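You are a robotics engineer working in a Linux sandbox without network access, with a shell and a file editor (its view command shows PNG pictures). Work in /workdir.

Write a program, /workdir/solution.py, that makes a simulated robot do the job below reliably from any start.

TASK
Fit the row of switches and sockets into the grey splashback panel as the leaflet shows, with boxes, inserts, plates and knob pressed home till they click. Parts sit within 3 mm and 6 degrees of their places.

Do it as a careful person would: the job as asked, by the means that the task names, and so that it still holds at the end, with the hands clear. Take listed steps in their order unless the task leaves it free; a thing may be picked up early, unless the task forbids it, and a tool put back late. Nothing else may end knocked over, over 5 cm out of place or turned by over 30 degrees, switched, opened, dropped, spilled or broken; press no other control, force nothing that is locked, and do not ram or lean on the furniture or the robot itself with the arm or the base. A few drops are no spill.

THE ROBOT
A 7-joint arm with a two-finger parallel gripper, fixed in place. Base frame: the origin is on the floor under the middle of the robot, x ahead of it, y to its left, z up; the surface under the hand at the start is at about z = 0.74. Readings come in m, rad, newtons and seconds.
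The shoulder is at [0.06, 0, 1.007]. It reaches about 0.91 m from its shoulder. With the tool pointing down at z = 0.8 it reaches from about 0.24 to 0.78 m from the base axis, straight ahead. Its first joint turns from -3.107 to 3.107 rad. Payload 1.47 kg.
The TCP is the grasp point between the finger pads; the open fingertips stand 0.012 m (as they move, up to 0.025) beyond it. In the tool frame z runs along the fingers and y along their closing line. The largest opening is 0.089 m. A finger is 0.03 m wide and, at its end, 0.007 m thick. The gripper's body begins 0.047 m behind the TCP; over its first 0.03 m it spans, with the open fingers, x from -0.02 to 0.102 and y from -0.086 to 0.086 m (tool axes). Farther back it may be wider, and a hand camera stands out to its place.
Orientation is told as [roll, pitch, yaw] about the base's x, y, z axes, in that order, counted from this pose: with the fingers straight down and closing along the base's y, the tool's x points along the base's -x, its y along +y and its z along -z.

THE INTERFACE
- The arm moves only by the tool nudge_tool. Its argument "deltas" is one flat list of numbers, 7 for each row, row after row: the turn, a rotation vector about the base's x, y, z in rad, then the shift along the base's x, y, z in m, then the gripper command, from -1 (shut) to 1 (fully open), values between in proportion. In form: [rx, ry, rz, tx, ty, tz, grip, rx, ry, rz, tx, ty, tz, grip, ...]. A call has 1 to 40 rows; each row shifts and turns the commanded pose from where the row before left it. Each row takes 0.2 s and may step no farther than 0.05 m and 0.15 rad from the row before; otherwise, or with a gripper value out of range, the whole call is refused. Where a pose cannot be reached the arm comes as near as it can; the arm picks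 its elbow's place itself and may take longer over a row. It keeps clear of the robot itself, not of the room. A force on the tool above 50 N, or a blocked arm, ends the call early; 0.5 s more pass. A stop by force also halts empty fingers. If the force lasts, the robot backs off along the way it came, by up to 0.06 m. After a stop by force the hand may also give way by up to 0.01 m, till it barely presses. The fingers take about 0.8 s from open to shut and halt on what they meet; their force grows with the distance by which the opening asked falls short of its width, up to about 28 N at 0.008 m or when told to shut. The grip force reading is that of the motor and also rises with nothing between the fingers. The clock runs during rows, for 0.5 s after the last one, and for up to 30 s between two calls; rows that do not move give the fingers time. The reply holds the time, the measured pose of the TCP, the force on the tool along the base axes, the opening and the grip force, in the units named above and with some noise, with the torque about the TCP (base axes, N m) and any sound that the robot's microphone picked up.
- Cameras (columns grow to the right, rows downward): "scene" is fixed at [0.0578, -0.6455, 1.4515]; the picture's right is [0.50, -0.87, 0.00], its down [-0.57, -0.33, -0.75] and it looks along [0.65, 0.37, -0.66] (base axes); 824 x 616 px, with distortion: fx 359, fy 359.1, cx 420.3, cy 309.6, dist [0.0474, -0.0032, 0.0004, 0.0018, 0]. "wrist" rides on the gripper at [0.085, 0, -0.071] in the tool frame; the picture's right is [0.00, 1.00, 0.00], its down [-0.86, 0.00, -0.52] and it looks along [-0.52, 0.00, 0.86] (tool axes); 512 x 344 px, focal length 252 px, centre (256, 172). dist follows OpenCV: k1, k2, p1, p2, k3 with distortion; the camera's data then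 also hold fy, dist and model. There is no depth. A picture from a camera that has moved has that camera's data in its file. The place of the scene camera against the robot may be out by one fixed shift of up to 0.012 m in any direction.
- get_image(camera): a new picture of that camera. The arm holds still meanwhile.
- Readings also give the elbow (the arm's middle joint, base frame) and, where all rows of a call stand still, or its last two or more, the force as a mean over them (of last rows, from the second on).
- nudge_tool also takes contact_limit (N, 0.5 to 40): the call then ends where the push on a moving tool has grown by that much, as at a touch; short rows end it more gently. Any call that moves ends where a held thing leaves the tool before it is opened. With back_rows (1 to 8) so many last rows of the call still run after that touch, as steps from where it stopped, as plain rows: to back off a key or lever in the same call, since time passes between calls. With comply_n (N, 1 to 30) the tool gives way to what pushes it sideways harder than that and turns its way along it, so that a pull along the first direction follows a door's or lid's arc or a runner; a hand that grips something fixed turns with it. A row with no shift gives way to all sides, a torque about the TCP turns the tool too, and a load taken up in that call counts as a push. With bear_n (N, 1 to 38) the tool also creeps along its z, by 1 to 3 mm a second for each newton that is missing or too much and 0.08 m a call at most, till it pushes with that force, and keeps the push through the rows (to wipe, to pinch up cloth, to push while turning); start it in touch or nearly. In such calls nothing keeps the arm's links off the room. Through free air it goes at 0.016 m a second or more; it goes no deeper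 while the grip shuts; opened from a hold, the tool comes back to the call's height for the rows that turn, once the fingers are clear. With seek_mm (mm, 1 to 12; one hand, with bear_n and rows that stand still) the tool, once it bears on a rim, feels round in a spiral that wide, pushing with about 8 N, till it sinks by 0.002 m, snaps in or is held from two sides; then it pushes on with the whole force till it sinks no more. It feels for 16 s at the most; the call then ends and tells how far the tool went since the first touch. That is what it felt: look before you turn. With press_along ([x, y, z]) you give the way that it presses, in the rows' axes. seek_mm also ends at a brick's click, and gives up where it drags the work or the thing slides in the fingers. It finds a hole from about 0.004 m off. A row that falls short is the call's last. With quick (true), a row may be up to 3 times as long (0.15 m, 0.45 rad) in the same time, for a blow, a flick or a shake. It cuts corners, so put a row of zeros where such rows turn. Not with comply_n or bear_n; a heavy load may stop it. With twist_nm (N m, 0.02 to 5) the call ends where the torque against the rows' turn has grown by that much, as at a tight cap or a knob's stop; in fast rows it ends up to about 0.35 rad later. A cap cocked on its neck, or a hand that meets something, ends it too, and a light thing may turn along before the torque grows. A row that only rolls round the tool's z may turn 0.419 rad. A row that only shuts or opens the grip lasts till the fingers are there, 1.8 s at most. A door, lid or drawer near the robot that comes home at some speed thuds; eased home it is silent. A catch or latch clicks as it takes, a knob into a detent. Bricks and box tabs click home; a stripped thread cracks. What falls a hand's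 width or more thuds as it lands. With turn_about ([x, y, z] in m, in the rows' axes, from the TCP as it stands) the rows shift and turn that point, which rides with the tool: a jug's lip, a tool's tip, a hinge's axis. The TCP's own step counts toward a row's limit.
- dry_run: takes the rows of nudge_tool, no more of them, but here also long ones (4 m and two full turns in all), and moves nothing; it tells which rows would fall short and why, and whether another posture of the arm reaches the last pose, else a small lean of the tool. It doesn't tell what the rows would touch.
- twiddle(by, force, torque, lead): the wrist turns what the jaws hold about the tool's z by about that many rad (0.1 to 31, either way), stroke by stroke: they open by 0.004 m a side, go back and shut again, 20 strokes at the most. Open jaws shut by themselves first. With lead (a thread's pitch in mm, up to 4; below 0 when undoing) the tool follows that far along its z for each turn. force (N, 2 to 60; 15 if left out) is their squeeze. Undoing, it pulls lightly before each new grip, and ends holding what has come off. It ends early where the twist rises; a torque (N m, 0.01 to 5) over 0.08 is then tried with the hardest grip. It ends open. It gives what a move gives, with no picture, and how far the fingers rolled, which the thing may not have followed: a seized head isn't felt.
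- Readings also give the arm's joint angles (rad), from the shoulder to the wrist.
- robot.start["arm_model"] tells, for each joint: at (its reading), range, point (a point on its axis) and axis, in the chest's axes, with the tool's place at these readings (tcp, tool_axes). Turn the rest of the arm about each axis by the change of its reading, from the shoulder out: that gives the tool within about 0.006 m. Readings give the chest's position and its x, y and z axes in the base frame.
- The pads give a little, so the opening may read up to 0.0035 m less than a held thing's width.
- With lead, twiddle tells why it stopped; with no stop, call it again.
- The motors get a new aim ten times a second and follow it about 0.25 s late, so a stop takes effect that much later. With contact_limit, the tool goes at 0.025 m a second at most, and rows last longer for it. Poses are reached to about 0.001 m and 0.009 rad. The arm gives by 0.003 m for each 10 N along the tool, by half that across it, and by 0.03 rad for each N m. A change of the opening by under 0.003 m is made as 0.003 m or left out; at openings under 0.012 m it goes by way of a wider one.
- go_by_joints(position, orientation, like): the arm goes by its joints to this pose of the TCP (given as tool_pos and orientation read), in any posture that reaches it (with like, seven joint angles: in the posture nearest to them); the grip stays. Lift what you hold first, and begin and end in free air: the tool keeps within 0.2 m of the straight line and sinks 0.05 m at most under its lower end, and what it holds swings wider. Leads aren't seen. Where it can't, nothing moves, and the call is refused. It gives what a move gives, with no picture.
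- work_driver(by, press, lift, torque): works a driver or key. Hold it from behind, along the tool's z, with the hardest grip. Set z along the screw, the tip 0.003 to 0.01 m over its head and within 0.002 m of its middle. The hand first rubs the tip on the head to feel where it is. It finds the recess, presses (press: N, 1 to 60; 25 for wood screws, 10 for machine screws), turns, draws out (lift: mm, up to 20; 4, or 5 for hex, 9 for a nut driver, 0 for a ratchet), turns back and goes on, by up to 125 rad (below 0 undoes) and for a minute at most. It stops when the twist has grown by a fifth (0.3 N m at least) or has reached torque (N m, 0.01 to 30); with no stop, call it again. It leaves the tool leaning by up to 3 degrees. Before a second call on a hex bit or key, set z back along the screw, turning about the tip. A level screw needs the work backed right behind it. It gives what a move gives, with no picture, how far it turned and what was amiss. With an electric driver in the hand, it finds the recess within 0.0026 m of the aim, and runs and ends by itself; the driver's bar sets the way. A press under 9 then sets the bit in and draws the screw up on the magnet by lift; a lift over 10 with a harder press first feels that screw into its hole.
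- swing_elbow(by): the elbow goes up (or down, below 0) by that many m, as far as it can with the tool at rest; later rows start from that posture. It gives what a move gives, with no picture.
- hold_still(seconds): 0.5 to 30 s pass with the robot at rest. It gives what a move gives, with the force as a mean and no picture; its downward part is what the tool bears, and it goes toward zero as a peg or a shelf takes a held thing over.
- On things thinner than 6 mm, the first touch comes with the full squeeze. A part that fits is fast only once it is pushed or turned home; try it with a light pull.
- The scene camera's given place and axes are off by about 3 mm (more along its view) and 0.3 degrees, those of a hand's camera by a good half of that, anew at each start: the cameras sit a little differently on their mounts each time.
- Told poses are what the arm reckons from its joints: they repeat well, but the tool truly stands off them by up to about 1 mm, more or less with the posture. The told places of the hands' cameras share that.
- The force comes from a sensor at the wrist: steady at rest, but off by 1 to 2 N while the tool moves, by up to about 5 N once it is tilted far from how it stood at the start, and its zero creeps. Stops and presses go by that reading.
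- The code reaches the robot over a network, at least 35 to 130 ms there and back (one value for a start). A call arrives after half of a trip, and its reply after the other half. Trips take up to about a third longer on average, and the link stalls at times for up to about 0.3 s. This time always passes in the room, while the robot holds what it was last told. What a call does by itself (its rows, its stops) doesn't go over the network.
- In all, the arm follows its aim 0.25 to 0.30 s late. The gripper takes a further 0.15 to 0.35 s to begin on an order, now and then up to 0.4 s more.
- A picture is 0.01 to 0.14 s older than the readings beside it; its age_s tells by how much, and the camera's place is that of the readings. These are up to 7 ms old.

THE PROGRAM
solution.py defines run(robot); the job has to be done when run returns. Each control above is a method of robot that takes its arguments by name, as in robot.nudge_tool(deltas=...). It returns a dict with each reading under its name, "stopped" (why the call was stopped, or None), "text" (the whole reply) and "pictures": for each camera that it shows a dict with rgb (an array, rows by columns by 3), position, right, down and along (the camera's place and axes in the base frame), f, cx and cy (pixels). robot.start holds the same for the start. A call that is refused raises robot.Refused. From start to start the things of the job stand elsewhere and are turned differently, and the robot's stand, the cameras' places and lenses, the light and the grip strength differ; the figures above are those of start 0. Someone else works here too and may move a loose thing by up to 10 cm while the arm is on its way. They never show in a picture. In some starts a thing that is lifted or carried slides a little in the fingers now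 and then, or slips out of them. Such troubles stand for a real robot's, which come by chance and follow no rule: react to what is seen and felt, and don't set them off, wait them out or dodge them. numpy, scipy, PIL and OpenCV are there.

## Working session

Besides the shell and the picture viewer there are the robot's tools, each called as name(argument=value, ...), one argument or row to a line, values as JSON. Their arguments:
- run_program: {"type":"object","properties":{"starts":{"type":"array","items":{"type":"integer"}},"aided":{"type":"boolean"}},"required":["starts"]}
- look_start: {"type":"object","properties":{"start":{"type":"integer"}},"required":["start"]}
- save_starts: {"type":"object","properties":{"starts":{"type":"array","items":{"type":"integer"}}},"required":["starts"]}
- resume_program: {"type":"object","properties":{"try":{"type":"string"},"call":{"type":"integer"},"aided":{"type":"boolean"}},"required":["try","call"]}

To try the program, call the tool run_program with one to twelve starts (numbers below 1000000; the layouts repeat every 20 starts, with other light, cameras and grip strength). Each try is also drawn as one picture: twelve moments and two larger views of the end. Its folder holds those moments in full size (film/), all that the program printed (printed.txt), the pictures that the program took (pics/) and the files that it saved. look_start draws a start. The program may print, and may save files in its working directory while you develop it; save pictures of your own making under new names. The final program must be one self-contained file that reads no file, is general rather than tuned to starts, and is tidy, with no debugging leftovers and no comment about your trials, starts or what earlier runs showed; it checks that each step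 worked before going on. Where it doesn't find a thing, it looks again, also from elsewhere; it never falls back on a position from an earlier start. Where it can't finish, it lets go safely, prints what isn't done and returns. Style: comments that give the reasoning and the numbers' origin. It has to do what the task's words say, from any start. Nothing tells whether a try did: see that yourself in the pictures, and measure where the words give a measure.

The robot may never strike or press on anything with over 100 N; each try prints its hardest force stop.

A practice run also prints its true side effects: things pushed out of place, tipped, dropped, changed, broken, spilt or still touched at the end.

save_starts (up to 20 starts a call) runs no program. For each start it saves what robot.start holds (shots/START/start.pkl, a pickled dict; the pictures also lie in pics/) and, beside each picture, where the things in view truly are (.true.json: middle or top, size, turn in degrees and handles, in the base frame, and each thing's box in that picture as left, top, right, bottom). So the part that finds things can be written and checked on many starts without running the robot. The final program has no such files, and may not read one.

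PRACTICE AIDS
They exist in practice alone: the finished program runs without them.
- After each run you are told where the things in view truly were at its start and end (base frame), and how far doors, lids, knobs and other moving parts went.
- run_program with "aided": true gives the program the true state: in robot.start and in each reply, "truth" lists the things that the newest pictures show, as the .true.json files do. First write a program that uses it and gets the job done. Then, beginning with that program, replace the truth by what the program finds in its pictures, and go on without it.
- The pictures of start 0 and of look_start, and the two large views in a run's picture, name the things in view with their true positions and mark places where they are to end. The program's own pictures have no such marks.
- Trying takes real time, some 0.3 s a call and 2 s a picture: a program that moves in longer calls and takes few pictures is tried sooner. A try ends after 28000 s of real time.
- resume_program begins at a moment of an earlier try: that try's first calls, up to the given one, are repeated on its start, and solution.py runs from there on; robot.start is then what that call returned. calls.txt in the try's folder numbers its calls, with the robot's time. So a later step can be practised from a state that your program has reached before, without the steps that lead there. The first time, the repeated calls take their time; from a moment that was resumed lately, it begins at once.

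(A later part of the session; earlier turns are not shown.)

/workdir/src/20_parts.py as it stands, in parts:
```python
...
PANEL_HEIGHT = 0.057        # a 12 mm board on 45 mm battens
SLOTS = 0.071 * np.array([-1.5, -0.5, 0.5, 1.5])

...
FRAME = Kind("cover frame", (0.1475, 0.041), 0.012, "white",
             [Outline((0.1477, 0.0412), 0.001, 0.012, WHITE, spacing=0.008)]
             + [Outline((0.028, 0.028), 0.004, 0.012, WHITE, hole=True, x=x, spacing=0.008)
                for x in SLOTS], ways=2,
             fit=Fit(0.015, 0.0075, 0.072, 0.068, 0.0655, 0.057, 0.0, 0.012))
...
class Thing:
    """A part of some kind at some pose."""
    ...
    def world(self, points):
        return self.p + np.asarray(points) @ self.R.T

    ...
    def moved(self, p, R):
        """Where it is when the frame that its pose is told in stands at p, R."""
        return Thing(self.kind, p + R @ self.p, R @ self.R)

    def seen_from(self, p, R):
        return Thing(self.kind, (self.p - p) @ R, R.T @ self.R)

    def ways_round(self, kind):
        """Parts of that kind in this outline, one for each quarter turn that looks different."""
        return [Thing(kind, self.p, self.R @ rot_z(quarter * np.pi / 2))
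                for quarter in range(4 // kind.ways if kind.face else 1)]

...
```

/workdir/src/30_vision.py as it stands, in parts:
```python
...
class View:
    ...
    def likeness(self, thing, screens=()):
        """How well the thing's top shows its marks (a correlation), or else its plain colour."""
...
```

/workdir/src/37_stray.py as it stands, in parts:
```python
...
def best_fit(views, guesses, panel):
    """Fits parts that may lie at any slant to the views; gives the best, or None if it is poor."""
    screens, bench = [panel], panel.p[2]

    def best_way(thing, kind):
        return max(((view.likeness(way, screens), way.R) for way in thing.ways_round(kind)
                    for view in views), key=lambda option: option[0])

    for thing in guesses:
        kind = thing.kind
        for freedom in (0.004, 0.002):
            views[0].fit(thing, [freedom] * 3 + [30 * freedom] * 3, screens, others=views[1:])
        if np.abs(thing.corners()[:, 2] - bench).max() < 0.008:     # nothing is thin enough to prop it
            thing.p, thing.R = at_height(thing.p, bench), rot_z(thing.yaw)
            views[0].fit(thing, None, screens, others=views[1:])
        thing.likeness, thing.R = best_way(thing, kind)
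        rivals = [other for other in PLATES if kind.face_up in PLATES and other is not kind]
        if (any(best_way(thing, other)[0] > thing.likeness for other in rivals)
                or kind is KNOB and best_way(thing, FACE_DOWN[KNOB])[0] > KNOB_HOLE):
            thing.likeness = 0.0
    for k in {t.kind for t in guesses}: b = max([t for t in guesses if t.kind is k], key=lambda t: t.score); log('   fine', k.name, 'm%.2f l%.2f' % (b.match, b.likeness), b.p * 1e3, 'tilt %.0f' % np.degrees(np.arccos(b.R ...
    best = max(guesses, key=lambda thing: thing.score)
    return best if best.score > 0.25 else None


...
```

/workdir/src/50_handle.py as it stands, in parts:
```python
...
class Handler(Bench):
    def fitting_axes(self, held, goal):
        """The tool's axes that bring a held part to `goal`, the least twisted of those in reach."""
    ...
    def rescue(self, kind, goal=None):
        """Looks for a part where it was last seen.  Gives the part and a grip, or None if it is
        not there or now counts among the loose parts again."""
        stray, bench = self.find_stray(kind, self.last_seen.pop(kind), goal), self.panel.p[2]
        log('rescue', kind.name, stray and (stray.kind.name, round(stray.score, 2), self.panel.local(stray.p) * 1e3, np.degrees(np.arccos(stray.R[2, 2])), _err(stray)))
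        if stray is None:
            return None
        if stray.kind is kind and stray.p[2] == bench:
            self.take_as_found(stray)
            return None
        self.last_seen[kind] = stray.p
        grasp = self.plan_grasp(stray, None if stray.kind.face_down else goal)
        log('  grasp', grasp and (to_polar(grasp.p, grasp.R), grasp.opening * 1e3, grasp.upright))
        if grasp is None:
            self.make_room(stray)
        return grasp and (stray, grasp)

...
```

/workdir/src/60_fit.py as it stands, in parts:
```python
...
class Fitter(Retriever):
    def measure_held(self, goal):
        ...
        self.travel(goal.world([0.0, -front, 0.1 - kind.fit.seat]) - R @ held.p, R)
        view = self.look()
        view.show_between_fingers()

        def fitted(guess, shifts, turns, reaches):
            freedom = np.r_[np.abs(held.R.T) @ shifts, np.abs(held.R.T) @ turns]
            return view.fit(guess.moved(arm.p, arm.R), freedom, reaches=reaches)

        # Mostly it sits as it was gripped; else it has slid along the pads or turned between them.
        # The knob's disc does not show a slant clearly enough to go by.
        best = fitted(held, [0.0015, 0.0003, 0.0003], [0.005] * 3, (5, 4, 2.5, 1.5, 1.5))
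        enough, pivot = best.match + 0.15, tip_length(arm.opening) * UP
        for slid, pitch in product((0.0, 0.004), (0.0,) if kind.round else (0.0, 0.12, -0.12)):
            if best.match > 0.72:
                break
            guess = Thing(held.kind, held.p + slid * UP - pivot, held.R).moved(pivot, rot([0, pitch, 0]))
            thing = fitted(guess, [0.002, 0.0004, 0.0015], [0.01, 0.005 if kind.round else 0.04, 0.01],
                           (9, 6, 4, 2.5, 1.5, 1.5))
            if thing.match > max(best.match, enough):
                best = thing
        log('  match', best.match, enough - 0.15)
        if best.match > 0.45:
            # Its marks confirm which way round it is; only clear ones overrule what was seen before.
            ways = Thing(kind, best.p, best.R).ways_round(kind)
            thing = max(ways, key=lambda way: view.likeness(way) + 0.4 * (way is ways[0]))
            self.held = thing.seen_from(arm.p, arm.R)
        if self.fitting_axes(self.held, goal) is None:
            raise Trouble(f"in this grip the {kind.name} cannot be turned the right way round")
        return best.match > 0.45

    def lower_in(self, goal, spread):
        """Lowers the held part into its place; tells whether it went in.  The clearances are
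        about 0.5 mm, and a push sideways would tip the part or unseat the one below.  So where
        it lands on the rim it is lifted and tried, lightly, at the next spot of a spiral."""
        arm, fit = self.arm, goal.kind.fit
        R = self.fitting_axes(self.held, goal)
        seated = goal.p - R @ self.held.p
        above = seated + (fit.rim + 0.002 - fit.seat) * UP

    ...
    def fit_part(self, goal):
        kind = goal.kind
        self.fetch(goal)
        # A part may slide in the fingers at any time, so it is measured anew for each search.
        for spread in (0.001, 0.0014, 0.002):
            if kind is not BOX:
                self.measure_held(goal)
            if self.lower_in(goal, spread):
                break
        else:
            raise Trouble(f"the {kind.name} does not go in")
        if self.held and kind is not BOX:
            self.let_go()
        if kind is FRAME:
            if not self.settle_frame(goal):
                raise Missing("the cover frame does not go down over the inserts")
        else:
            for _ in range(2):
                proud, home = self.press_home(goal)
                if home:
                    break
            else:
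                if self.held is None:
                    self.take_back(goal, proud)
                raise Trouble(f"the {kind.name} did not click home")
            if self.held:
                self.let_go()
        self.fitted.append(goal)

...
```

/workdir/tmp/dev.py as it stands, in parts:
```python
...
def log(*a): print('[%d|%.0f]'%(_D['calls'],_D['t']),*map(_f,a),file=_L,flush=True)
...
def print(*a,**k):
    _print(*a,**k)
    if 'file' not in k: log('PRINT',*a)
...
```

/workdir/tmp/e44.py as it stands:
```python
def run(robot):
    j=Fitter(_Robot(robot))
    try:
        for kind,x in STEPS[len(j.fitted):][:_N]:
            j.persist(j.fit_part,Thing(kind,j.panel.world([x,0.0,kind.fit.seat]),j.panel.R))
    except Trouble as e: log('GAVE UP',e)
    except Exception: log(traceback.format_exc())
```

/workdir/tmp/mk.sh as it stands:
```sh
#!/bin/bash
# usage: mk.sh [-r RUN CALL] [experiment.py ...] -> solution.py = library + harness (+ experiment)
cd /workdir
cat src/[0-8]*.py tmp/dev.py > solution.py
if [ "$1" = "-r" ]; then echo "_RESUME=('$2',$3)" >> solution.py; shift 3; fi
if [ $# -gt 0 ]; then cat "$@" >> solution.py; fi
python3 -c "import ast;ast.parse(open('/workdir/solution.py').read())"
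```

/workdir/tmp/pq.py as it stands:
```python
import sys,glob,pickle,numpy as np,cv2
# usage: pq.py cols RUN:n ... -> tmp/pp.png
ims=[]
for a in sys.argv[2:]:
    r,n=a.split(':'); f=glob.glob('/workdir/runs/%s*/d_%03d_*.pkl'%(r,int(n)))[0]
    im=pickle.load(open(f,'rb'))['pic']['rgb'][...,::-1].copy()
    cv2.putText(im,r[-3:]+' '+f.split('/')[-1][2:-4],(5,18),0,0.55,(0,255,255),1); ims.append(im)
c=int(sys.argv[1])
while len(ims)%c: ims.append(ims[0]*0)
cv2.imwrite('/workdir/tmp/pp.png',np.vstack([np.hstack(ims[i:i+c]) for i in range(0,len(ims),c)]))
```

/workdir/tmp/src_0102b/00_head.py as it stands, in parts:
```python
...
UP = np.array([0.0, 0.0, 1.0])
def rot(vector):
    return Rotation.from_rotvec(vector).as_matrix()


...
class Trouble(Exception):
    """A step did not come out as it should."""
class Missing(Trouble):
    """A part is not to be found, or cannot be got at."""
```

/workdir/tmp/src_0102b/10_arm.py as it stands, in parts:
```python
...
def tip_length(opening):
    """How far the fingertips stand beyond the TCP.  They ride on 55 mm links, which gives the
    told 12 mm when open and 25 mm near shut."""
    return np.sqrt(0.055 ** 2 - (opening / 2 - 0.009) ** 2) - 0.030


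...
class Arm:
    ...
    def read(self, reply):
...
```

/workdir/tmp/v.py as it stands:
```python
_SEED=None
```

View /workdir/tmp/pp.png

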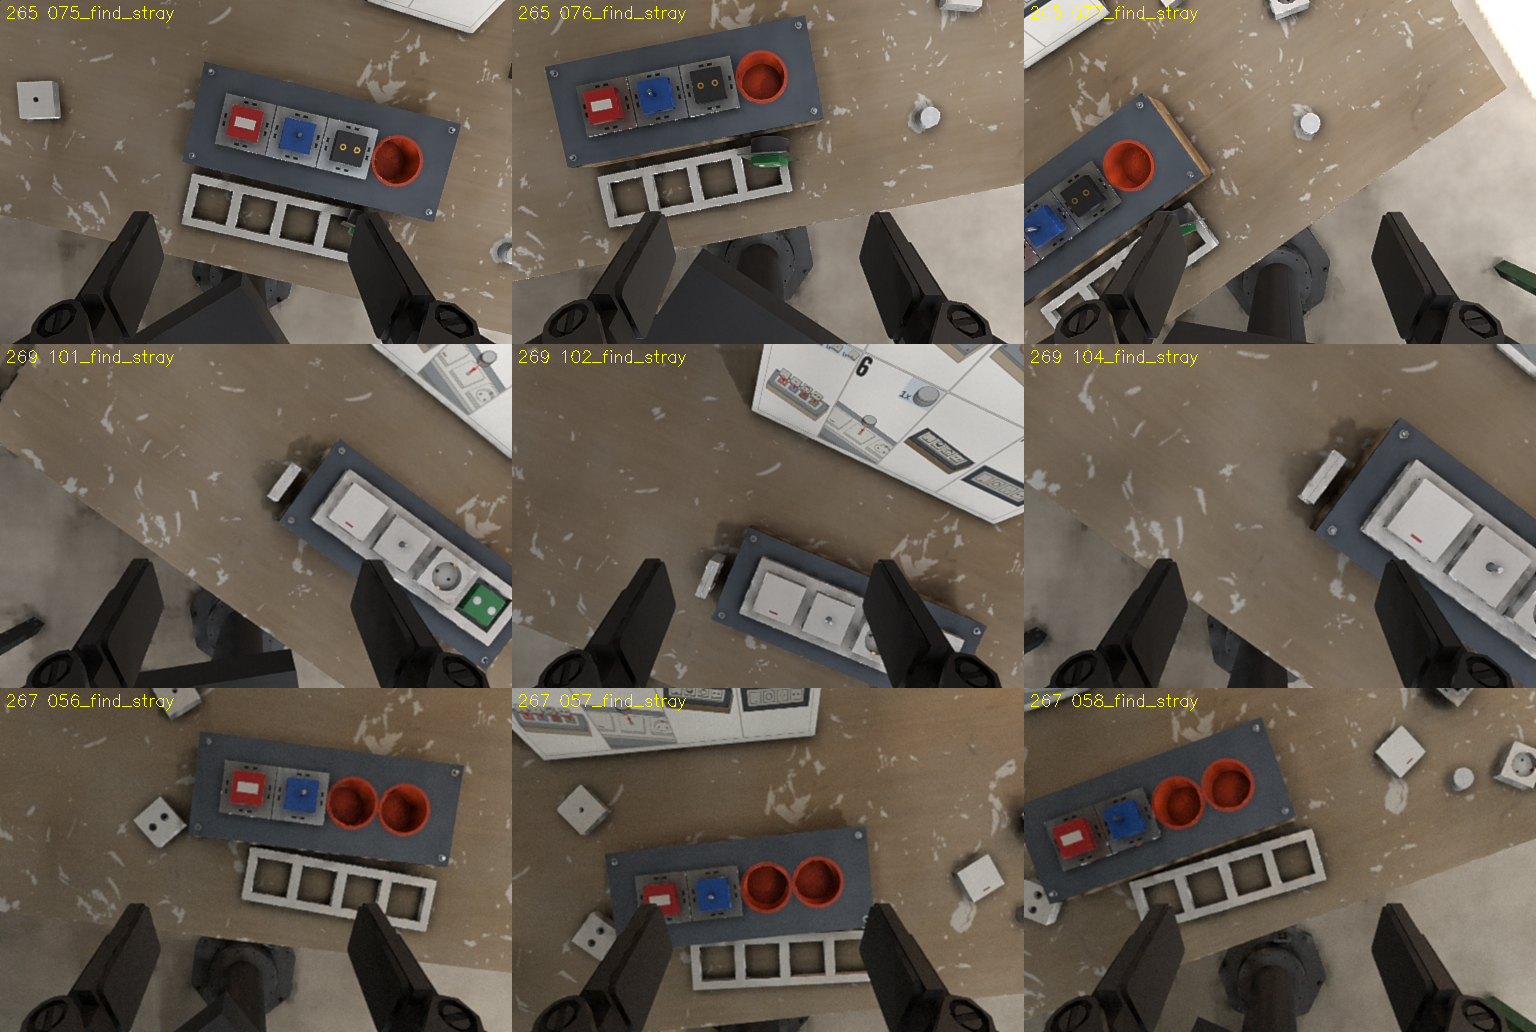

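```bash
cd /workdir && python3 - <<'E'
import glob,re
seen=set(); nruns=0
for f in sorted(glob.glob('runs/*/log.txt')):
    L=open(f).read().split('\n')
    if not any('] panel' in l for l in L[:3]): continue
    nruns+=1
    for i,l in enumerate(L):
        if 'held thing left' in l and not any('FORCED' in x for x in L[max(i-3,0):i]):
            t=[x for x in L[i:i+5] if 'TROUBLE in' in x or 'DROP at' in x]
            if t and any('slipped' in x for x in t): print(f[5:17],re.search(r'row \d+',l).group(0),' | '.join(re.sub(r'^\[.*?\] ','',x).replace('has slipped out of the fingers','').replace('TROUBLE in ','') for x in t[:2]))
print(nruns)
E
```

```text
024_start124 row 6 lay_aside the box slipped out of the fingers | DROP at [-79.9  -6.7  64. ] true-est [-26.9   5.8 -42.5] yaw 0.0 tilt 0
024_start124 row 4 lay_aside the box slipped out of the fingers | DROP at [-79.9  -6.7  64. ] true-est [-26.9   5.8 -42.5] yaw 0.0 tilt 0
038_start144 row 6 measure_held the red insert slipped out of the fingers | DROP at [193.6 -90.6  69. ] true-est [ 38.1   2.2 -69.2] yaw 18.8 tilt 0
038_start144 row 5 measure_held the black insert slipped out of the fingers | DROP at [429.1  49.   45.1] true-est [ 32.3   8.  -45.3] yaw -6.5 tilt 0
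038_start146 row 9 measure_held the blue insert slipped out of the fingers | DROP at [152.3 -75.9  71.2] true-est [ 307.3  156.2 -813.1] yaw 44.0 tilt 0
038_start147 row 9 measure_held the rocker plate slipped out of the fingers | DROP at [248.6  -3.8  59.2] true-est [ 44.   -6.5 -58.2] yaw 0.2 tilt 0
038_start152 row 7 measure_held the green insert slipped out of the fingers | DROP at [305.6  87.   45.2] true-est [ 15.9  40.  -45.1] yaw -1.5 tilt 0
038_start152 row 5 measure_held the green insert slipped out of the fingers | DROP at [290.  104.1  45. ] true-est [ 28.6  22.9 -44.9] yaw 7.9 tilt 0
038_start155 row 5 measure_held the blue insert slipped out of the fingers | DROP at [ 188.4 -133.3   60.9] true-est [ 22.7 -33.3 -61.3] yaw 0.0 tilt 0
082_start213 row 29 measure_held the cover frame slipped out of the fingers | DROP at [ -0.3 -89.4 100.4] no truth
100_start230 row 7 DROP at [-106.5   -0.9   62.3] | lower_in the red insert 
100_start230 row 6 DROP at [256.4  48.6  50.7] | measure_held the rocker plate 
100_start231 row 7 DROP at [ 0.5  0.8 74. ] | lower_in the cover frame 
105_start264 row 8 DROP at [128.3 -45.6  90.1] | measure_held the red insert 
105_start264 row 5 DROP at [   0.6 -116.2  100.2] | measure_held the cover frame 
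105_start267 row 5 DROP at [306.8 121.   44.6] | set_down the black insert 
105_start267 row 7 DROP at [294.4 107.9  45. ] | set_down the black insert 
63
```

```bash
cd /workdir && sed -i "s/np.degrees(np.arccos(b.R\[2, 2\]))/np.degrees(np.arccos(min(b.R[2, 2], 1)))/" src/37_stray.py && sed -i "s/np.degrees(np.arccos(stray.R\[2, 2\]))/np.degrees(np.arccos(min(stray.R[2, 2], 1)))/" src/50_handle.py && tmp/mk.sh
```

```text
(no output)
```

run_program(
  starts=[301,302,303,304,305,306,307,308,309,310],
)

```text
start 301: the program ran to its end; ended at 529 s after 292 calls; force stops 0; side effects: none; picture: runs/106_start301/film.png
truly, at the start (base frame, m): cover frame middle [0.412, 0.21, 0.746], turned -49.0 degrees; flush box middle [0.472, 0.493, 0.758], turned 139.0 degrees; flush box middle [0.121, 0.448, 0.758], turned 28.0 degrees; flush box middle [0.286, 0.511, 0.758], turned -76.0 degrees; flush box middle [0.166, 0.556, 0.758], turned 8.0 degrees; red light switch insert middle [0.594, 0.368, 0.758], turned 33.0 degrees; blue dimmer insert middle [0.552, 0.053, 0.766], turned -146.0 degrees; black socket insert middle [0.661, 0.156, 0.758], turned 3.0 degrees; green aerial insert middle [0.683, -0.056, 0.758], turned -44.0 degrees; rocker plate middle [0.719, 0.268, 0.748], turned 106.0 degrees; dimmer plate middle [0.36, 0.602, 0.746], turned -25.0 degrees; socket plate middle [0.901, 0.075, 0.748], turned -131.0 degrees; aerial plate middle [0.273, 0.679, 0.748], turned -81.0 degrees; dimmer knob middle [0.749, -0.119, 0.747], turned 155.0 degrees; leaflet middle [0.636, 0.58, 0.873], turned -47.0 degrees
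truly, at the end (base frame, m): cover frame middle [0.439, 0.364, 0.805], turned -45.0 degrees; red light switch insert middle [0.411, 0.392, 0.793], turned 135.0 degrees; blue dimmer insert middle [0.461, 0.342, 0.801], turned -134.0 degrees; black socket insert middle [0.512, 0.292, 0.793], turned -45.0 degrees; green aerial insert middle [0.562, 0.241, 0.793], turned -45.0 degrees; rocker plate middle [0.719, 0.268, 0.748], turned 106.0 degrees; dimmer plate middle [0.36, 0.602, 0.746], turned -25.0 degrees; socket plate middle [0.901, 0.075, 0.748], turned -131.0 degrees; aerial plate middle [0.273, 0.679, 0.748], turned -81.0 degrees; dimmer knob middle [0.749, -0.119, 0.747], turned 155.0 degrees; leaflet middle [0.636, 0.58, 0.873], turned -47.0 degrees
the cover frame does not go down over the inserts
Not fitted: cover frame, rocker plate, dimmer plate, socket plate, aerial plate, knob

start 302: the program ran to its end; ended at 863 s after 465 calls; force stops 0; side effects: none; picture: runs/106_start302/film.png
truly, at the start (base frame, m): cover frame middle [0.377, 0.16, 0.746], turned -39.0 degrees; flush box middle [0.219, 0.317, 0.758], turned -40.0 degrees; flush box middle [0.117, 0.376, 0.758], turned -49.0 degrees; flush box middle [0.264, 0.405, 0.758], turned 141.0 degrees; flush box middle [0.176, 0.46, 0.758], turned -25.0 degrees; red light switch insert middle [0.541, -0.053, 0.758], turned 103.0 degrees; blue dimmer insert middle [0.769, -0.045, 0.766], turned 70.0 degrees; black socket insert middle [0.651, 0.287, 0.758], turned 133.0 degrees; green aerial insert middle [0.704, -0.144, 0.758], turned 64.0 degrees; rocker plate middle [0.677, 0.022, 0.748], turned 154.0 degrees; dimmer plate middle [0.258, 0.684, 0.746], turned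 -119.0 degrees; socket plate middle [0.609, 0.127, 0.748], turned 0.0 degrees; aerial plate middle [0.263, 0.563, 0.748], turned -65.0 degrees; dimmer knob middle [0.718, 0.127, 0.747], turned 150.0 degrees; leaflet middle [0.69, 0.492, 0.873], turned -42.0 degrees
truly, at the end (base frame, m): cover frame middle [0.451, 0.282, 0.803], turned -45.0 degrees; blue dimmer insert middle [0.426, 0.307, 0.801], turned 135.0 degrees; black socket insert middle [0.476, 0.256, 0.793], turned 136.0 degrees; rocker plate middle [0.376, 0.357, 0.812], turned -45.0 degrees; dimmer plate middle [0.426, 0.307, 0.81], turned -135.0 degrees; socket plate middle [0.476, 0.256, 0.812], turned -45.0 degrees; aerial plate middle [0.526, 0.206, 0.812], turned -45.0 degrees; dimmer knob middle [0.426, 0.307, 0.824], turned -175.0 degrees; leaflet middle [0.69, 0.492, 0.873], turned -42.0 degrees
the black insert has slipped out of the fingers
the black insert has slipped out of the fingers
the fingers met something on their way to the cover frame
the rocker plate has slipped out of the fingers
All parts are fitted.

start 303: the program ran to its end; ended at 704 s after 409 calls; force stops 0; side effects: none; picture: runs/106_start303/film.png
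truly, at the start (base frame, m): cover frame middle [0.306, 0.281, 0.746], turned -47.0 degrees; flush box middle [0.141, 0.434, 0.758], turned -90.0 degrees; flush box middle [0.002, 0.585, 0.758], turned 70.0 degrees; flush box middle [0.466, 0.51, 0.758], turned 39.0 degrees; flush box middle [0.241, 0.59, 0.758], turned -12.0 degrees; red light switch insert middle [0.662, -0.072, 0.758], turned 21.0 degrees; blue dimmer insert middle [0.508, 0.109, 0.766], turned -76.0 degrees; black socket insert middle [0.64, 0.169, 0.758], turned 170.0 degrees; green aerial insert middle [0.588, 0.03, 0.758], turned -33.0 degrees; rocker plate middle [0.641, 0.336, 0.748], turned 172.0 degrees; dimmer plate middle [0.389, 0.571, 0.746], turned 13.0 degrees; socket plate middle [0.788, 0.319, 0.748], turned -166.0 degrees; aerial plate middle [0.332, 0.661, 0.748], turned 28.0 degrees; dimmer knob middle [0.727, 0.012, 0.747], turned -178.0 degrees
truly, at the end (base frame, m): cover frame middle [0.451, 0.352, 0.803], turned -45.0 degrees; blue dimmer insert middle [0.426, 0.377, 0.801], turned -45.0 degrees; black socket insert middle [0.476, 0.327, 0.793], turned 135.0 degrees; rocker plate middle [0.376, 0.427, 0.812], turned -45.0 degrees; dimmer plate middle [0.426, 0.377, 0.81], turned -45.0 degrees; socket plate middle [0.476, 0.327, 0.812], turned 135.0 degrees; aerial plate middle [0.526, 0.277, 0.812], turned -45.0 degrees; dimmer knob middle [0.426, 0.377, 0.824], turned -132.0 degrees; leaflet middle [0.619, 0.603, 0.873], turned -49.0 degrees
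the fingers met something on their way to the dimmer plate
All parts are fitted.

start 304: the program ran to its end; ended at 658 s after 377 calls; force stops 0; side effects: none; picture: runs/106_start304/film.png
truly, at the start (base frame, m): cover frame middle [0.309, 0.232, 0.746], turned -44.0 degrees; flush box middle [0.431, 0.452, 0.758], turned 41.0 degrees; flush box middle [0.006, 0.522, 0.758], turned 167.0 degrees; flush box middle [0.229, 0.567, 0.758], turned -75.0 degrees; flush box middle [0.103, 0.44, 0.758], turned 126.0 degrees; red light switch insert middle [0.478, 0.082, 0.758], turned -19.0 degrees; blue dimmer insert middle [0.524, 0.37, 0.766], turned -62.0 degrees; black socket insert middle [0.749, 0.044, 0.758], turned 39.0 degrees; green aerial insert middle [0.536, -0.021, 0.758], turned -94.0 degrees; rocker plate middle [0.644, 0.102, 0.748], turned -32.0 degrees; dimmer plate middle [0.379, 0.545, 0.746], turned -37.0 degrees; socket plate middle [0.7, 0.187, 0.748], turned -150.0 degrees; aerial plate middle [0.179, 0.691, 0.748], turned -104.0 degrees; dimmer knob middle [0.545, 0.235, 0.747], turned -118.0 degrees
truly, at the end (base frame, m): cover frame middle [0.381, 0.352, 0.803], turned -45.0 degrees; blue dimmer insert middle [0.355, 0.377, 0.801], turned -45.0 degrees; black socket insert middle [0.406, 0.327, 0.793], turned 135.0 degrees; rocker plate middle [0.305, 0.427, 0.812], turned -45.0 degrees; dimmer plate middle [0.355, 0.377, 0.81], turned -45.0 degrees; socket plate middle [0.406, 0.327, 0.812], turned -45.0 degrees; aerial plate middle [0.456, 0.277, 0.812], turned 135.0 degrees; dimmer knob middle [0.355, 0.377, 0.824], turned -26.0 degrees; leaflet middle [0.545, 0.644, 0.873], turned -47.0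 degrees
All parts are fitted.

start 305: the program ran to its end; ended at 775 s after 434 calls; force stops 0; side effects: none; picture: runs/106_start305/film.png
truly, at the start (base frame, m): cover frame middle [0.272, 0.281, 0.746], turned -45.0 degrees; flush box middle [0.057, 0.448, 0.758], turned -92.0 degrees; flush box middle [-0.036, 0.537, 0.758], turned -30.0 degrees; flush box middle [0.416, 0.482, 0.758], turned 136.0 degrees; flush box middle [0.245, 0.546, 0.758], turned -124.0 degrees; red light switch insert middle [0.554, 0.338, 0.758], turned 143.0 degrees; blue dimmer insert middle [0.418, 0.081, 0.766], turned -77.0 degrees; black socket insert middle [0.6, 0.209, 0.758], turned -175.0 degrees; green aerial insert middle [0.496, -0.021, 0.758], turned 69.0 degrees; rocker plate middle [0.735, 0.283, 0.748], turned -133.0 degrees; dimmer plate middle [0.052, 0.635, 0.746], turned -119.0 degrees; socket plate middle [0.749, 0.107, 0.748], turned -151.0 degrees; aerial plate middle [0.213, 0.788, 0.748], turned 4.0 degrees; dimmer knob middle [0.562, 0.038, 0.747], turned -160.0 degrees
truly, at the end (base frame, m): cover frame middle [0.381, 0.352, 0.803], turned -45.0 degrees; blue dimmer insert middle [0.355, 0.377, 0.801], turned -45.0 degrees; rocker plate middle [0.305, 0.427, 0.812], turned -45.0 degrees; dimmer plate middle [0.355, 0.377, 0.81], turned -135.0 degrees; socket plate middle [0.406, 0.327, 0.812], turned -45.0 degrees; aerial plate middle [0.456, 0.277, 0.812], turned -45.0 degrees; dimmer knob middle [0.355, 0.377, 0.824], turned -118.0 degrees; leaflet middle [0.61, 0.592, 0.873], turned -48.0 degrees
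the cover frame has slipped out of the fingers
the aerial plate has slipped out of the fingers
All parts are fitted.

start 306: the program ran to its end; ended at 739 s after 420 calls; force stops 0; side effects: none; picture: runs/106_start306/film.png
truly, at the start (base frame, m): cover frame middle [0.399, 0.234, 0.746], turned -49.0 degrees; flush box middle [0.192, 0.384, 0.758], turned -128.0 degrees; flush box middle [0.077, 0.542, 0.758], turned 150.0 degrees; flush box middle [0.168, 0.591, 0.758], turned 35.0 degrees; flush box middle [0.277, 0.619, 0.758], turned -140.0 degrees; red light switch insert middle [0.622, 0.406, 0.758], turned -164.0 degrees; blue dimmer insert middle [0.597, 0.056, 0.766], turned -124.0 degrees; black socket insert middle [0.645, 0.156, 0.758], turned 150.0 degrees; green aerial insert middle [0.696, -0.003, 0.758], turned -27.0 degrees; rocker plate middle [0.838, 0.084, 0.748], turned -105.0 degrees; dimmer plate middle [0.37, 0.515, 0.746], turned -120.0 degrees; socket plate middle [0.748, 0.19, 0.748], turned -54.0 degrees; aerial plate middle [0.243, 0.467, 0.748], turned 5.0 degrees; dimmer knob middle [0.777, -0.096, 0.747], turned -150.0 degrees
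truly, at the end (base frame, m): cover frame middle [0.487, 0.317, 0.803], turned -45.0 degrees; blue dimmer insert middle [0.461, 0.342, 0.801], turned -45.0 degrees; black socket insert middle [0.512, 0.292, 0.793], turned 135.0 degrees; green aerial insert middle [0.562, 0.241, 0.793], turned -45.0 degrees; rocker plate middle [0.411, 0.392, 0.812], turned -45.0 degrees; dimmer plate middle [0.461, 0.342, 0.81], turned 135.0 degrees; socket plate middle [0.512, 0.292, 0.812], turned -44.0 degrees; aerial plate middle [0.562, 0.241, 0.812], turned -45.0 degrees; dimmer knob middle [0.461, 0.342, 0.824], turned -98.0 degrees; leaflet middle [0.698, 0.577, 0.873], turned -41.0 degrees
All parts are fitted.

start 307: the program ran to its end; ended at 749 s after 426 calls; force stops 0; side effects: none; picture: runs/106_start307/film.png
truly, at the start (base frame, m): cover frame middle [0.437, 0.261, 0.746], turned -48.0 degrees; flush box middle [0.201, 0.443, 0.758], turned -41.0 degrees; flush box middle [0.267, 0.655, 0.758], turned 41.0 degrees; flush box middle [0.497, 0.542, 0.758], turned 49.0 degrees; flush box middle [0.077, 0.603, 0.758], turned 168.0 degrees; red light switch insert middle [0.668, 0.212, 0.758], turned 147.0 degrees; blue dimmer insert middle [0.604, 0.095, 0.766], turned -147.0 degrees; black socket insert middle [0.825, 0.268, 0.758], turned 72.0 degrees; green aerial insert middle [0.856, 0.09, 0.758], turned -105.0 degrees; rocker plate middle [0.726, 0.109, 0.748], turned -18.0 degrees; dimmer plate middle [0.421, 0.655, 0.746], turned -97.0 degrees; socket plate middle [0.789, -0.069, 0.748], turned 4.0 degrees; aerial plate middle [0.279, 0.516, 0.748], turned 3.0 degrees; dimmer knob middle [0.732, 0.005, 0.747], turned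 -44.0 degrees
truly, at the end (base frame, m): cover frame middle [0.487, 0.387, 0.803], turned -45.0 degrees; blue dimmer insert middle [0.461, 0.413, 0.801], turned -135.0 degrees; rocker plate middle [0.411, 0.463, 0.812], turned -44.0 degrees; dimmer plate middle [0.461, 0.413, 0.81], turned -135.0 degrees; socket plate middle [0.512, 0.362, 0.812], turned 135.0 degrees; aerial plate middle [0.562, 0.312, 0.812], turned -45.0 degrees; dimmer knob middle [0.461, 0.413, 0.824], turned 1.0 degrees; leaflet middle [0.659, 0.666, 0.873], turned -46.0 degrees
All parts are fitted.

start 308: the program ran to its end; ended at 756 s after 436 calls; force stops 0; side effects: none; picture: runs/106_start308/film.png
truly, at the start (base frame, m): cover frame middle [0.293, 0.235, 0.746], turned -43.0 degrees; flush box middle [0.076, 0.43, 0.758], turned 96.0 degrees; flush box middle [-0.004, 0.699, 0.758], turned -171.0 degrees; flush box middle [0.247, 0.543, 0.758], turned -151.0 degrees; flush box middle [0.376, 0.506, 0.758], turned -139.0 degrees; red light switch insert middle [0.5, 0.156, 0.758], turned -47.0 degrees; blue dimmer insert middle [0.539, -0.046, 0.766], turned 19.0 degrees; black socket insert middle [0.689, -0.018, 0.758], turned -130.0 degrees; green aerial insert middle [0.729, 0.157, 0.758], turned 82.0 degrees; rocker plate middle [0.481, 0.044, 0.748], turned 105.0 degrees; dimmer plate middle [0.322, 0.618, 0.746], turned -141.0 degrees; socket plate middle [0.637, 0.271, 0.748], turned -144.0 degrees; aerial plate middle [0.173, 0.626, 0.748], turned -33.0 degrees; dimmer knob middle [0.637, 0.125, 0.747], turned -105.0 degrees; leaflet middle [0.641, 0.509, 0.873], turned -48.0 degrees
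truly, at the end (base frame, m): cover frame middle [0.381, 0.352, 0.803], turned -45.0 degrees; blue dimmer insert middle [0.355, 0.377, 0.801], turned 45.0 degrees; black socket insert middle [0.406, 0.327, 0.793], turned -45.0 degrees; rocker plate middle [0.305, 0.427, 0.812], turned -45.0 degrees; dimmer plate middle [0.355, 0.377, 0.81], turned -135.0 degrees; socket plate middle [0.406, 0.327, 0.812], turned -45.0 degrees; aerial plate middle [0.456, 0.277, 0.812], turned -45.0 degrees; dimmer knob middle [0.355, 0.377, 0.824], turned -68.0 degrees; leaflet middle [0.641, 0.509, 0.873], turned -48.0 degrees
the black insert has slipped out of the fingers
All parts are fitted.

start 309: the program ran to its end; ended at 793 s after 464 calls; force stops 0; side effects: none; picture: runs/106_start309/film.png
truly, at the start (base frame, m): cover frame middle [0.277, 0.226, 0.746], turned -50.0 degrees; flush box middle [0.122, 0.393, 0.758], turned -62.0 degrees; flush box middle [0.181, 0.537, 0.758], turned 121.0 degrees; flush box middle [0.291, 0.766, 0.758], turned -124.0 degrees; flush box middle [0.104, 0.777, 0.758], turned 35.0 degrees; red light switch insert middle [0.523, 0.202, 0.758], turned -119.0 degrees; blue dimmer insert middle [0.623, 0.121, 0.766], turned -132.0 degrees; black socket insert middle [0.747, 0.167, 0.758], turned 109.0 degrees; green aerial insert middle [0.451, 0.055, 0.758], turned -38.0 degrees; rocker plate middle [0.488, 0.457, 0.748], turned -116.0 degrees; dimmer plate middle [0.347, 0.578, 0.746], turned -22.0 degrees; socket plate middle [0.588, 0.33, 0.748], turned 160.0 degrees; aerial plate middle [0.14, 0.662, 0.748], turned 91.0 degrees; dimmer knob middle [0.562, 0.042, 0.747], turned 18.0 degrees
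truly, at the end (base frame, m): cover frame middle [0.345, 0.387, 0.803], turned -45.0 degrees; blue dimmer insert middle [0.32, 0.413, 0.801], turned -135.0 degrees; rocker plate middle [0.27, 0.463, 0.812], turned -45.0 degrees; dimmer plate middle [0.32, 0.413, 0.81], turned -45.0 degrees; socket plate middle [0.37, 0.362, 0.812], turned 135.0 degrees; aerial plate middle [0.42, 0.312, 0.812], turned 135.0 degrees; dimmer knob middle [0.32, 0.413, 0.824], turned 60.0 degrees; leaflet middle [0.55, 0.639, 0.873], turned -47.0 degrees
the fingers did not take the green insert as they should
All parts are fitted.

start 310: the program ran to its end; ended at 927 s after 499 calls; force stops 0; side effects: none; picture: runs/106_start310/film.png
truly, at the start (base frame, m): cover frame middle [0.431, 0.12, 0.746], turned -48.0 degrees; flush box middle [0.335, 0.426, 0.758], turned 164.0 degrees; flush box middle [0.2, 0.41, 0.758], turned -132.0 degrees; flush box middle [0.247, 0.309, 0.758], turned -175.0 degrees; flush box middle [0.19, 0.554, 0.758], turned -70.0 degrees; red light switch insert middle [0.709, 0.039, 0.758], turned -123.0 degrees; blue dimmer insert middle [0.582, -0.05, 0.766], turned -78.0 degrees; black socket insert middle [0.864, -0.128, 0.758], turned -138.0 degrees; green aerial insert middle [0.738, -0.161, 0.758], turned 67.0 degrees; rocker plate middle [0.857, -0.012, 0.748], turned 124.0 degrees; dimmer plate middle [0.522, 0.398, 0.746], turned -120.0 degrees; socket plate middle [0.45, 0.295, 0.748], turned 73.0 degrees; aerial plate middle [0.412, 0.583, 0.748], turned 158.0 degrees; dimmer knob middle [0.79, -0.047, 0.747], turned -175.0 degrees
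truly, at the end (base frame, m): cover frame middle [0.487, 0.246, 0.803], turned -45.0 degrees; blue dimmer insert middle [0.461, 0.271, 0.801], turned -45.0 degrees; black socket insert middle [0.512, 0.221, 0.793], turned -45.0 degrees; rocker plate middle [0.411, 0.321, 0.812], turned -45.0 degrees; dimmer plate middle [0.461, 0.271, 0.81], turned -135.0 degrees; socket plate middle [0.512, 0.221, 0.812], turned 135.0 degrees; aerial plate middle [0.562, 0.171, 0.812], turned 135.0 degrees; dimmer knob middle [0.461, 0.271, 0.824], turned -125.0 degrees; leaflet middle [0.745, 0.425, 0.873], turned -50.0 degrees
All parts are fitted.
```

```bash
cd /workdir && awk '/SNAP.*cover/{f=1} f' runs/106_start301/log.txt | cut -c1-220 | sed 's/np.float64//g; s/array//g' | head -50; ls runs/106_start301 | grep "^d_" | tail -8 | tr '\n' ' '
```

```text
[248|451] SNAP 248 fit_part cover frame
[251|454] approach #37 cover frame score 0.94 no truth r 0.41 lean 0.00 twist 0.18 open 31 upright 5.5s
[255|464]   grip 14.7 F [0.8 0.2 0.1] q [ 0.4  0.2  0.1  2.5 -0.   0.5 -0.2]
[257|466]   match 0.3382 0.3382
[257|466]   held #38 False shift [0. 0. 0.] turn [0. 0. 0.] no truth open 14.7
[263|474]    try 1 [ 0.4 -0.7 65.5] -0.1499
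[263|474]   lower True [ 0.4 -0.7  8.5] F [ 0.4  0.  -0.2]
[268|482]   touch 3.8003
[269|485]   touch 3.6000
[270|489]   touch 3.6001
[274|499]   touch -5.1998
[277|504]   touch 1.0000
[280|510]   touch -5.4000
[283|516]   touch 1.0000
[286|522]   touch -5.6999
[287|523] PRINT the cover frame does not go down over the inserts
[290|527] PRINT Not fitted: cover frame, rocker plate, dimmer plate, socket plate, aerial plate, knob
[292|529] RESULT fitted 8 clicks 8 bad [] real 532s
d_032_measure_held.pkl d_033_approach.pkl d_034_measure_held.pkl d_035_approach.pkl d_036_measure_held.pkl d_037_approach.pkl d_038_measure_held.pkl d_039_run.pkl 
```

```bash
cd /workdir && python3 tmp/pq.py 3 106_start301:37 106_start301:38 106_start301:39
```

```text
(no output)
```

View /workdir/tmp/pp.png

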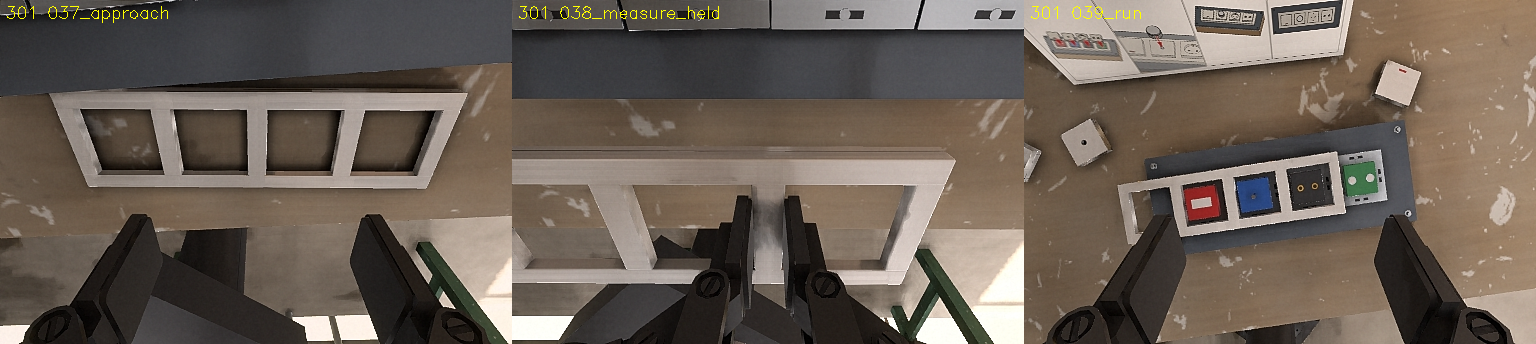

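```bash
cd /workdir && python3 - <<'E'
import glob,re,collections
st=collections.defaultdict(list)
for f in sorted(glob.glob('runs/10*/log.txt')+glob.glob('runs/082*/log.txt')):
    kind=None; L=open(f).read().split('\n')
    for i,l in enumerate(L):
        m=re.search(r'SNAP \d+ fit_part (.*)',l)
        if m: kind=m.group(1)
        m=re.search(r'  match ([\d.]+) ',l)
        if m:
            st[kind].append(float(m.group(1)))
            if float(m.group(1))<0.6: print(f[5:17],kind,m.group(1),L[i+1][-110:])
for k,v in st.items(): print(k,len(v),sorted(round(x,2) for x in v)[:8])
E
```

```text
102_start222 blue insert 0.5811 ]   held #42 True shift [-0.5  0.3  0.6] turn [1.1 1.2 2.1] true-est [-0.4  0.4  0.8] yaw 0.4 tilt 0 open 42.1
102_start222 knob 0.3438 9|1202]   held #113 False shift [0. 0. 0.] turn [0. 0. 0.] true-est [-0.1  0.4  0.9] yaw 0.0 tilt 53 open 34.6
102_start222 knob 0.3438 3|1232]   held #114 False shift [0. 0. 0.] turn [0. 0. 0.] true-est [-0.4  1.1  0.9] yaw 0.0 tilt 52 open 34.6
102_start222 knob 0.4375 8|1265]   held #115 False shift [0. 0. 0.] turn [0. 0. 0.] true-est [-0.1  1.   1.1] yaw 0.0 tilt 51 open 34.6
105_start269 black insert 0.5541  #53 True shift [11.7 -0.1 -1.1] turn [ -2.2 244.   -0.6] true-est [ 0.4  0.8 -1.2] yaw -0.0 tilt 18 open 42.0
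106_start301 cover frame 0.3382 [257|466]   held #38 False shift [0. 0. 0.] turn [0. 0. 0.] no truth open 14.7
red insert 34 [0.61, 0.62, 0.64, 0.65, 0.65, 0.66, 0.66, 0.66]
blue insert 36 [0.58, 0.61, 0.64, 0.67, 0.67, 0.68, 0.68, 0.69]
black insert 33 [0.55, 0.61, 0.68, 0.7, 0.73, 0.73, 0.74, 0.74]
green insert 32 [0.7, 0.72, 0.77, 0.8, 0.81, 0.82, 0.84, 0.85]
cover frame 28 [0.34, 0.66, 0.67, 0.69, 0.77, 0.77, 0.79, 0.8]
rocker plate 24 [0.65, 0.71, 0.73, 0.75, 0.75, 0.75, 0.75, 0.75]
dimmer plate 23 [0.75, 0.77, 0.77, 0.77, 0.83, 0.83, 0.83, 0.85]
socket plate 21 [0.71, 0.77, 0.79, 0.83, 0.83, 0.85, 0.87, 0.87]
aerial plate 22 [0.73, 0.75, 0.79, 0.83, 0.83, 0.83, 0.85, 0.85]
knob 22 [0.34, 0.34, 0.44, 0.62, 0.72, 0.75, 0.75, 0.78]
```

```bash
cd /workdir && python3 - <<'E'
def sub(f,a,b,n=1):
    s=open(f).read(); assert s.count(a)==n,(f,a,s.count(a)); open(f,'w').write(s.replace(a,b))
s=open('src/60_fit.py').read()
i=s.index("        # Mostly it sits as it was gripped"); j=s.index("    def lower_in")
s=s[:i]+'''        # Mostly it sits as it was gripped; else it has slid along the pads or turned between them.
        # The knob's disc does not show a slant clearly enough to go by.  A frame that was moved
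        # just before the grip may hang by the next bar.
        best = fitted(held, [0.0015, 0.0003, 0.0003], [0.005] * 3, (5, 4, 2.5, 1.5, 1.5))
        enough, pivot = best.match + 0.15, tip_length(arm.opening) * UP
        bars = (0.0, PITCH, -PITCH) if kind is FRAME else (0.0,)
        pitches = (0.0,) if kind.round else (0.0, 0.12, -0.12)
        for bar, slid, pitch in product(bars, (0.0, 0.004), pitches):
            if best.match > 0.72:
                break
            guess = Thing(held.kind, held.world([bar, 0.0, 0.0]) + slid * UP - pivot, held.R)
            thing = fitted(guess.moved(pivot, rot([0, pitch, 0])), [0.002, 0.0004, 0.0015],
                           [0.01, 0.005 if kind.round else 0.04, 0.01], (9, 6, 4, 2.5, 1.5, 1.5))
            if thing.match > max(best.match, enough):
                best = thing
        log('  match', best.match, enough - 0.15)
        if best.match < 0.48:           # a part in a sound grip matches by 0.55 to 0.9
            raise Trouble(f"the {kind.name} does not sit in the fingers as it should")
        # Its marks confirm which way round it is; only clear ones overrule what was seen before.
        ways = Thing(kind, best.p, best.R).ways_round(kind)
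        thing = max(ways, key=lambda way: view.likeness(way) + 0.4 * (way is ways[0]))
        self.held = thing.seen_from(arm.p, arm.R)
        if self.fitting_axes(self.held, goal) is None:
            raise Trouble(f"in this grip the {kind.name} cannot be turned the right way round")

'''+s[j:]
open('src/60_fit.py','w').write(s)
sub('src/60_fit.py','''                raise Missing("the cover frame does not go down over the inserts")
''','''                self.last_seen[kind] = goal.p
                raise Trouble("the cover frame has not gone down over the inserts")
''')
sub('src/20_parts.py','''SLOTS = 0.071 * np.array''','''PITCH = 0.071
SLOTS = PITCH * np.array''')
E
echo "_N=1" > tmp/v.py; tmp/mk.sh -r 106_start301 248 tmp/v.py tmp/e44.py
```

```text
(no output)
```

resume_program(
  try="106_start301",
  call=248,
  aided=true,
)

```text
start 301: the program ran to its end; ended at 489 s after 24 calls; force stops 0; side effects: none; picture: runs/107_start301/film.png
truly, at the start (base frame, m): cover frame middle [0.412, 0.21, 0.746], turned -49.0 degrees; flush box middle [0.472, 0.493, 0.758], turned 139.0 degrees; flush box middle [0.121, 0.448, 0.758], turned 28.0 degrees; flush box middle [0.286, 0.511, 0.758], turned -76.0 degrees; flush box middle [0.166, 0.556, 0.758], turned 8.0 degrees; red light switch insert middle [0.594, 0.368, 0.758], turned 33.0 degrees; blue dimmer insert middle [0.552, 0.053, 0.766], turned -146.0 degrees; black socket insert middle [0.661, 0.156, 0.758], turned 3.0 degrees; green aerial insert middle [0.683, -0.056, 0.758], turned -44.0 degrees; rocker plate middle [0.719, 0.268, 0.748], turned 106.0 degrees; dimmer plate middle [0.36, 0.602, 0.746], turned -25.0 degrees; socket plate middle [0.901, 0.075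, 0.748], turned -131.0 degrees; aerial plate middle [0.273, 0.679, 0.748], turned -81.0 degrees; dimmer knob middle [0.749, -0.119, 0.747], turned 155.0 degrees; leaflet middle [0.636, 0.58, 0.873], turned -47.0 degrees
truly, at the end (base frame, m): cover frame middle [0.487, 0.317, 0.803], turned -45.0 degrees; red light switch insert middle [0.411, 0.392, 0.793], turned 135.0 degrees; blue dimmer insert middle [0.461, 0.342, 0.801], turned -134.0 degrees; black socket insert middle [0.512, 0.292, 0.793], turned -45.0 degrees; green aerial insert middle [0.562, 0.241, 0.793], turned -45.0 degrees; rocker plate middle [0.719, 0.268, 0.748], turned 106.0 degrees; dimmer plate middle [0.36, 0.602, 0.746], turned -25.0 degrees; socket plate middle [0.901, 0.075, 0.748], turned -131.0 degrees; aerial plate middle [0.273, 0.679, 0.748], turned -81.0 degrees; dimmer knob middle [0.749, -0.119, 0.747], turned 155.0 degrees; leaflet middle [0.636, 0.58, 0.873], turned -47.0 degrees
```

```bash
cd /workdir && tmp/L 107 "." 200; tmp/mk.sh; wc -l solution.py
```

```text
[248|0] SNAP 248 fit_part cover frame
[251|454] approach #1 cover frame score 0.95 true-est [-0.3  0.2  0.3] yaw -0.0 tilt 0 r 0.41 lean 0.00 twist 0.18 open 31 upright 4.6s
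[255|464]   grip 14.7 F [0.7 0.3 0.2] q [ 0.4  0.2  0.1  2.5 -0.   0.5 -0.1]
[257|465]   match 0.8333 0.4058
[257|465]   held #2 None shift [ -4.1 -71.6  -0.2] turn [ 3.3 -5.3  2. ] true-est [ 0.2 -0.6  0.9] yaw 0.2 tilt 0 open 14.7
[263|474]    try 1 [-0.3  0.6 65.9] -0.1367
[263|474]   lower True [-0.3  0.6  8.9] F [ 0.5  0.1 -0.4]
[268|482]   touch 0.4002
[271|488]   touch 0.2004
1941 solution.py
```

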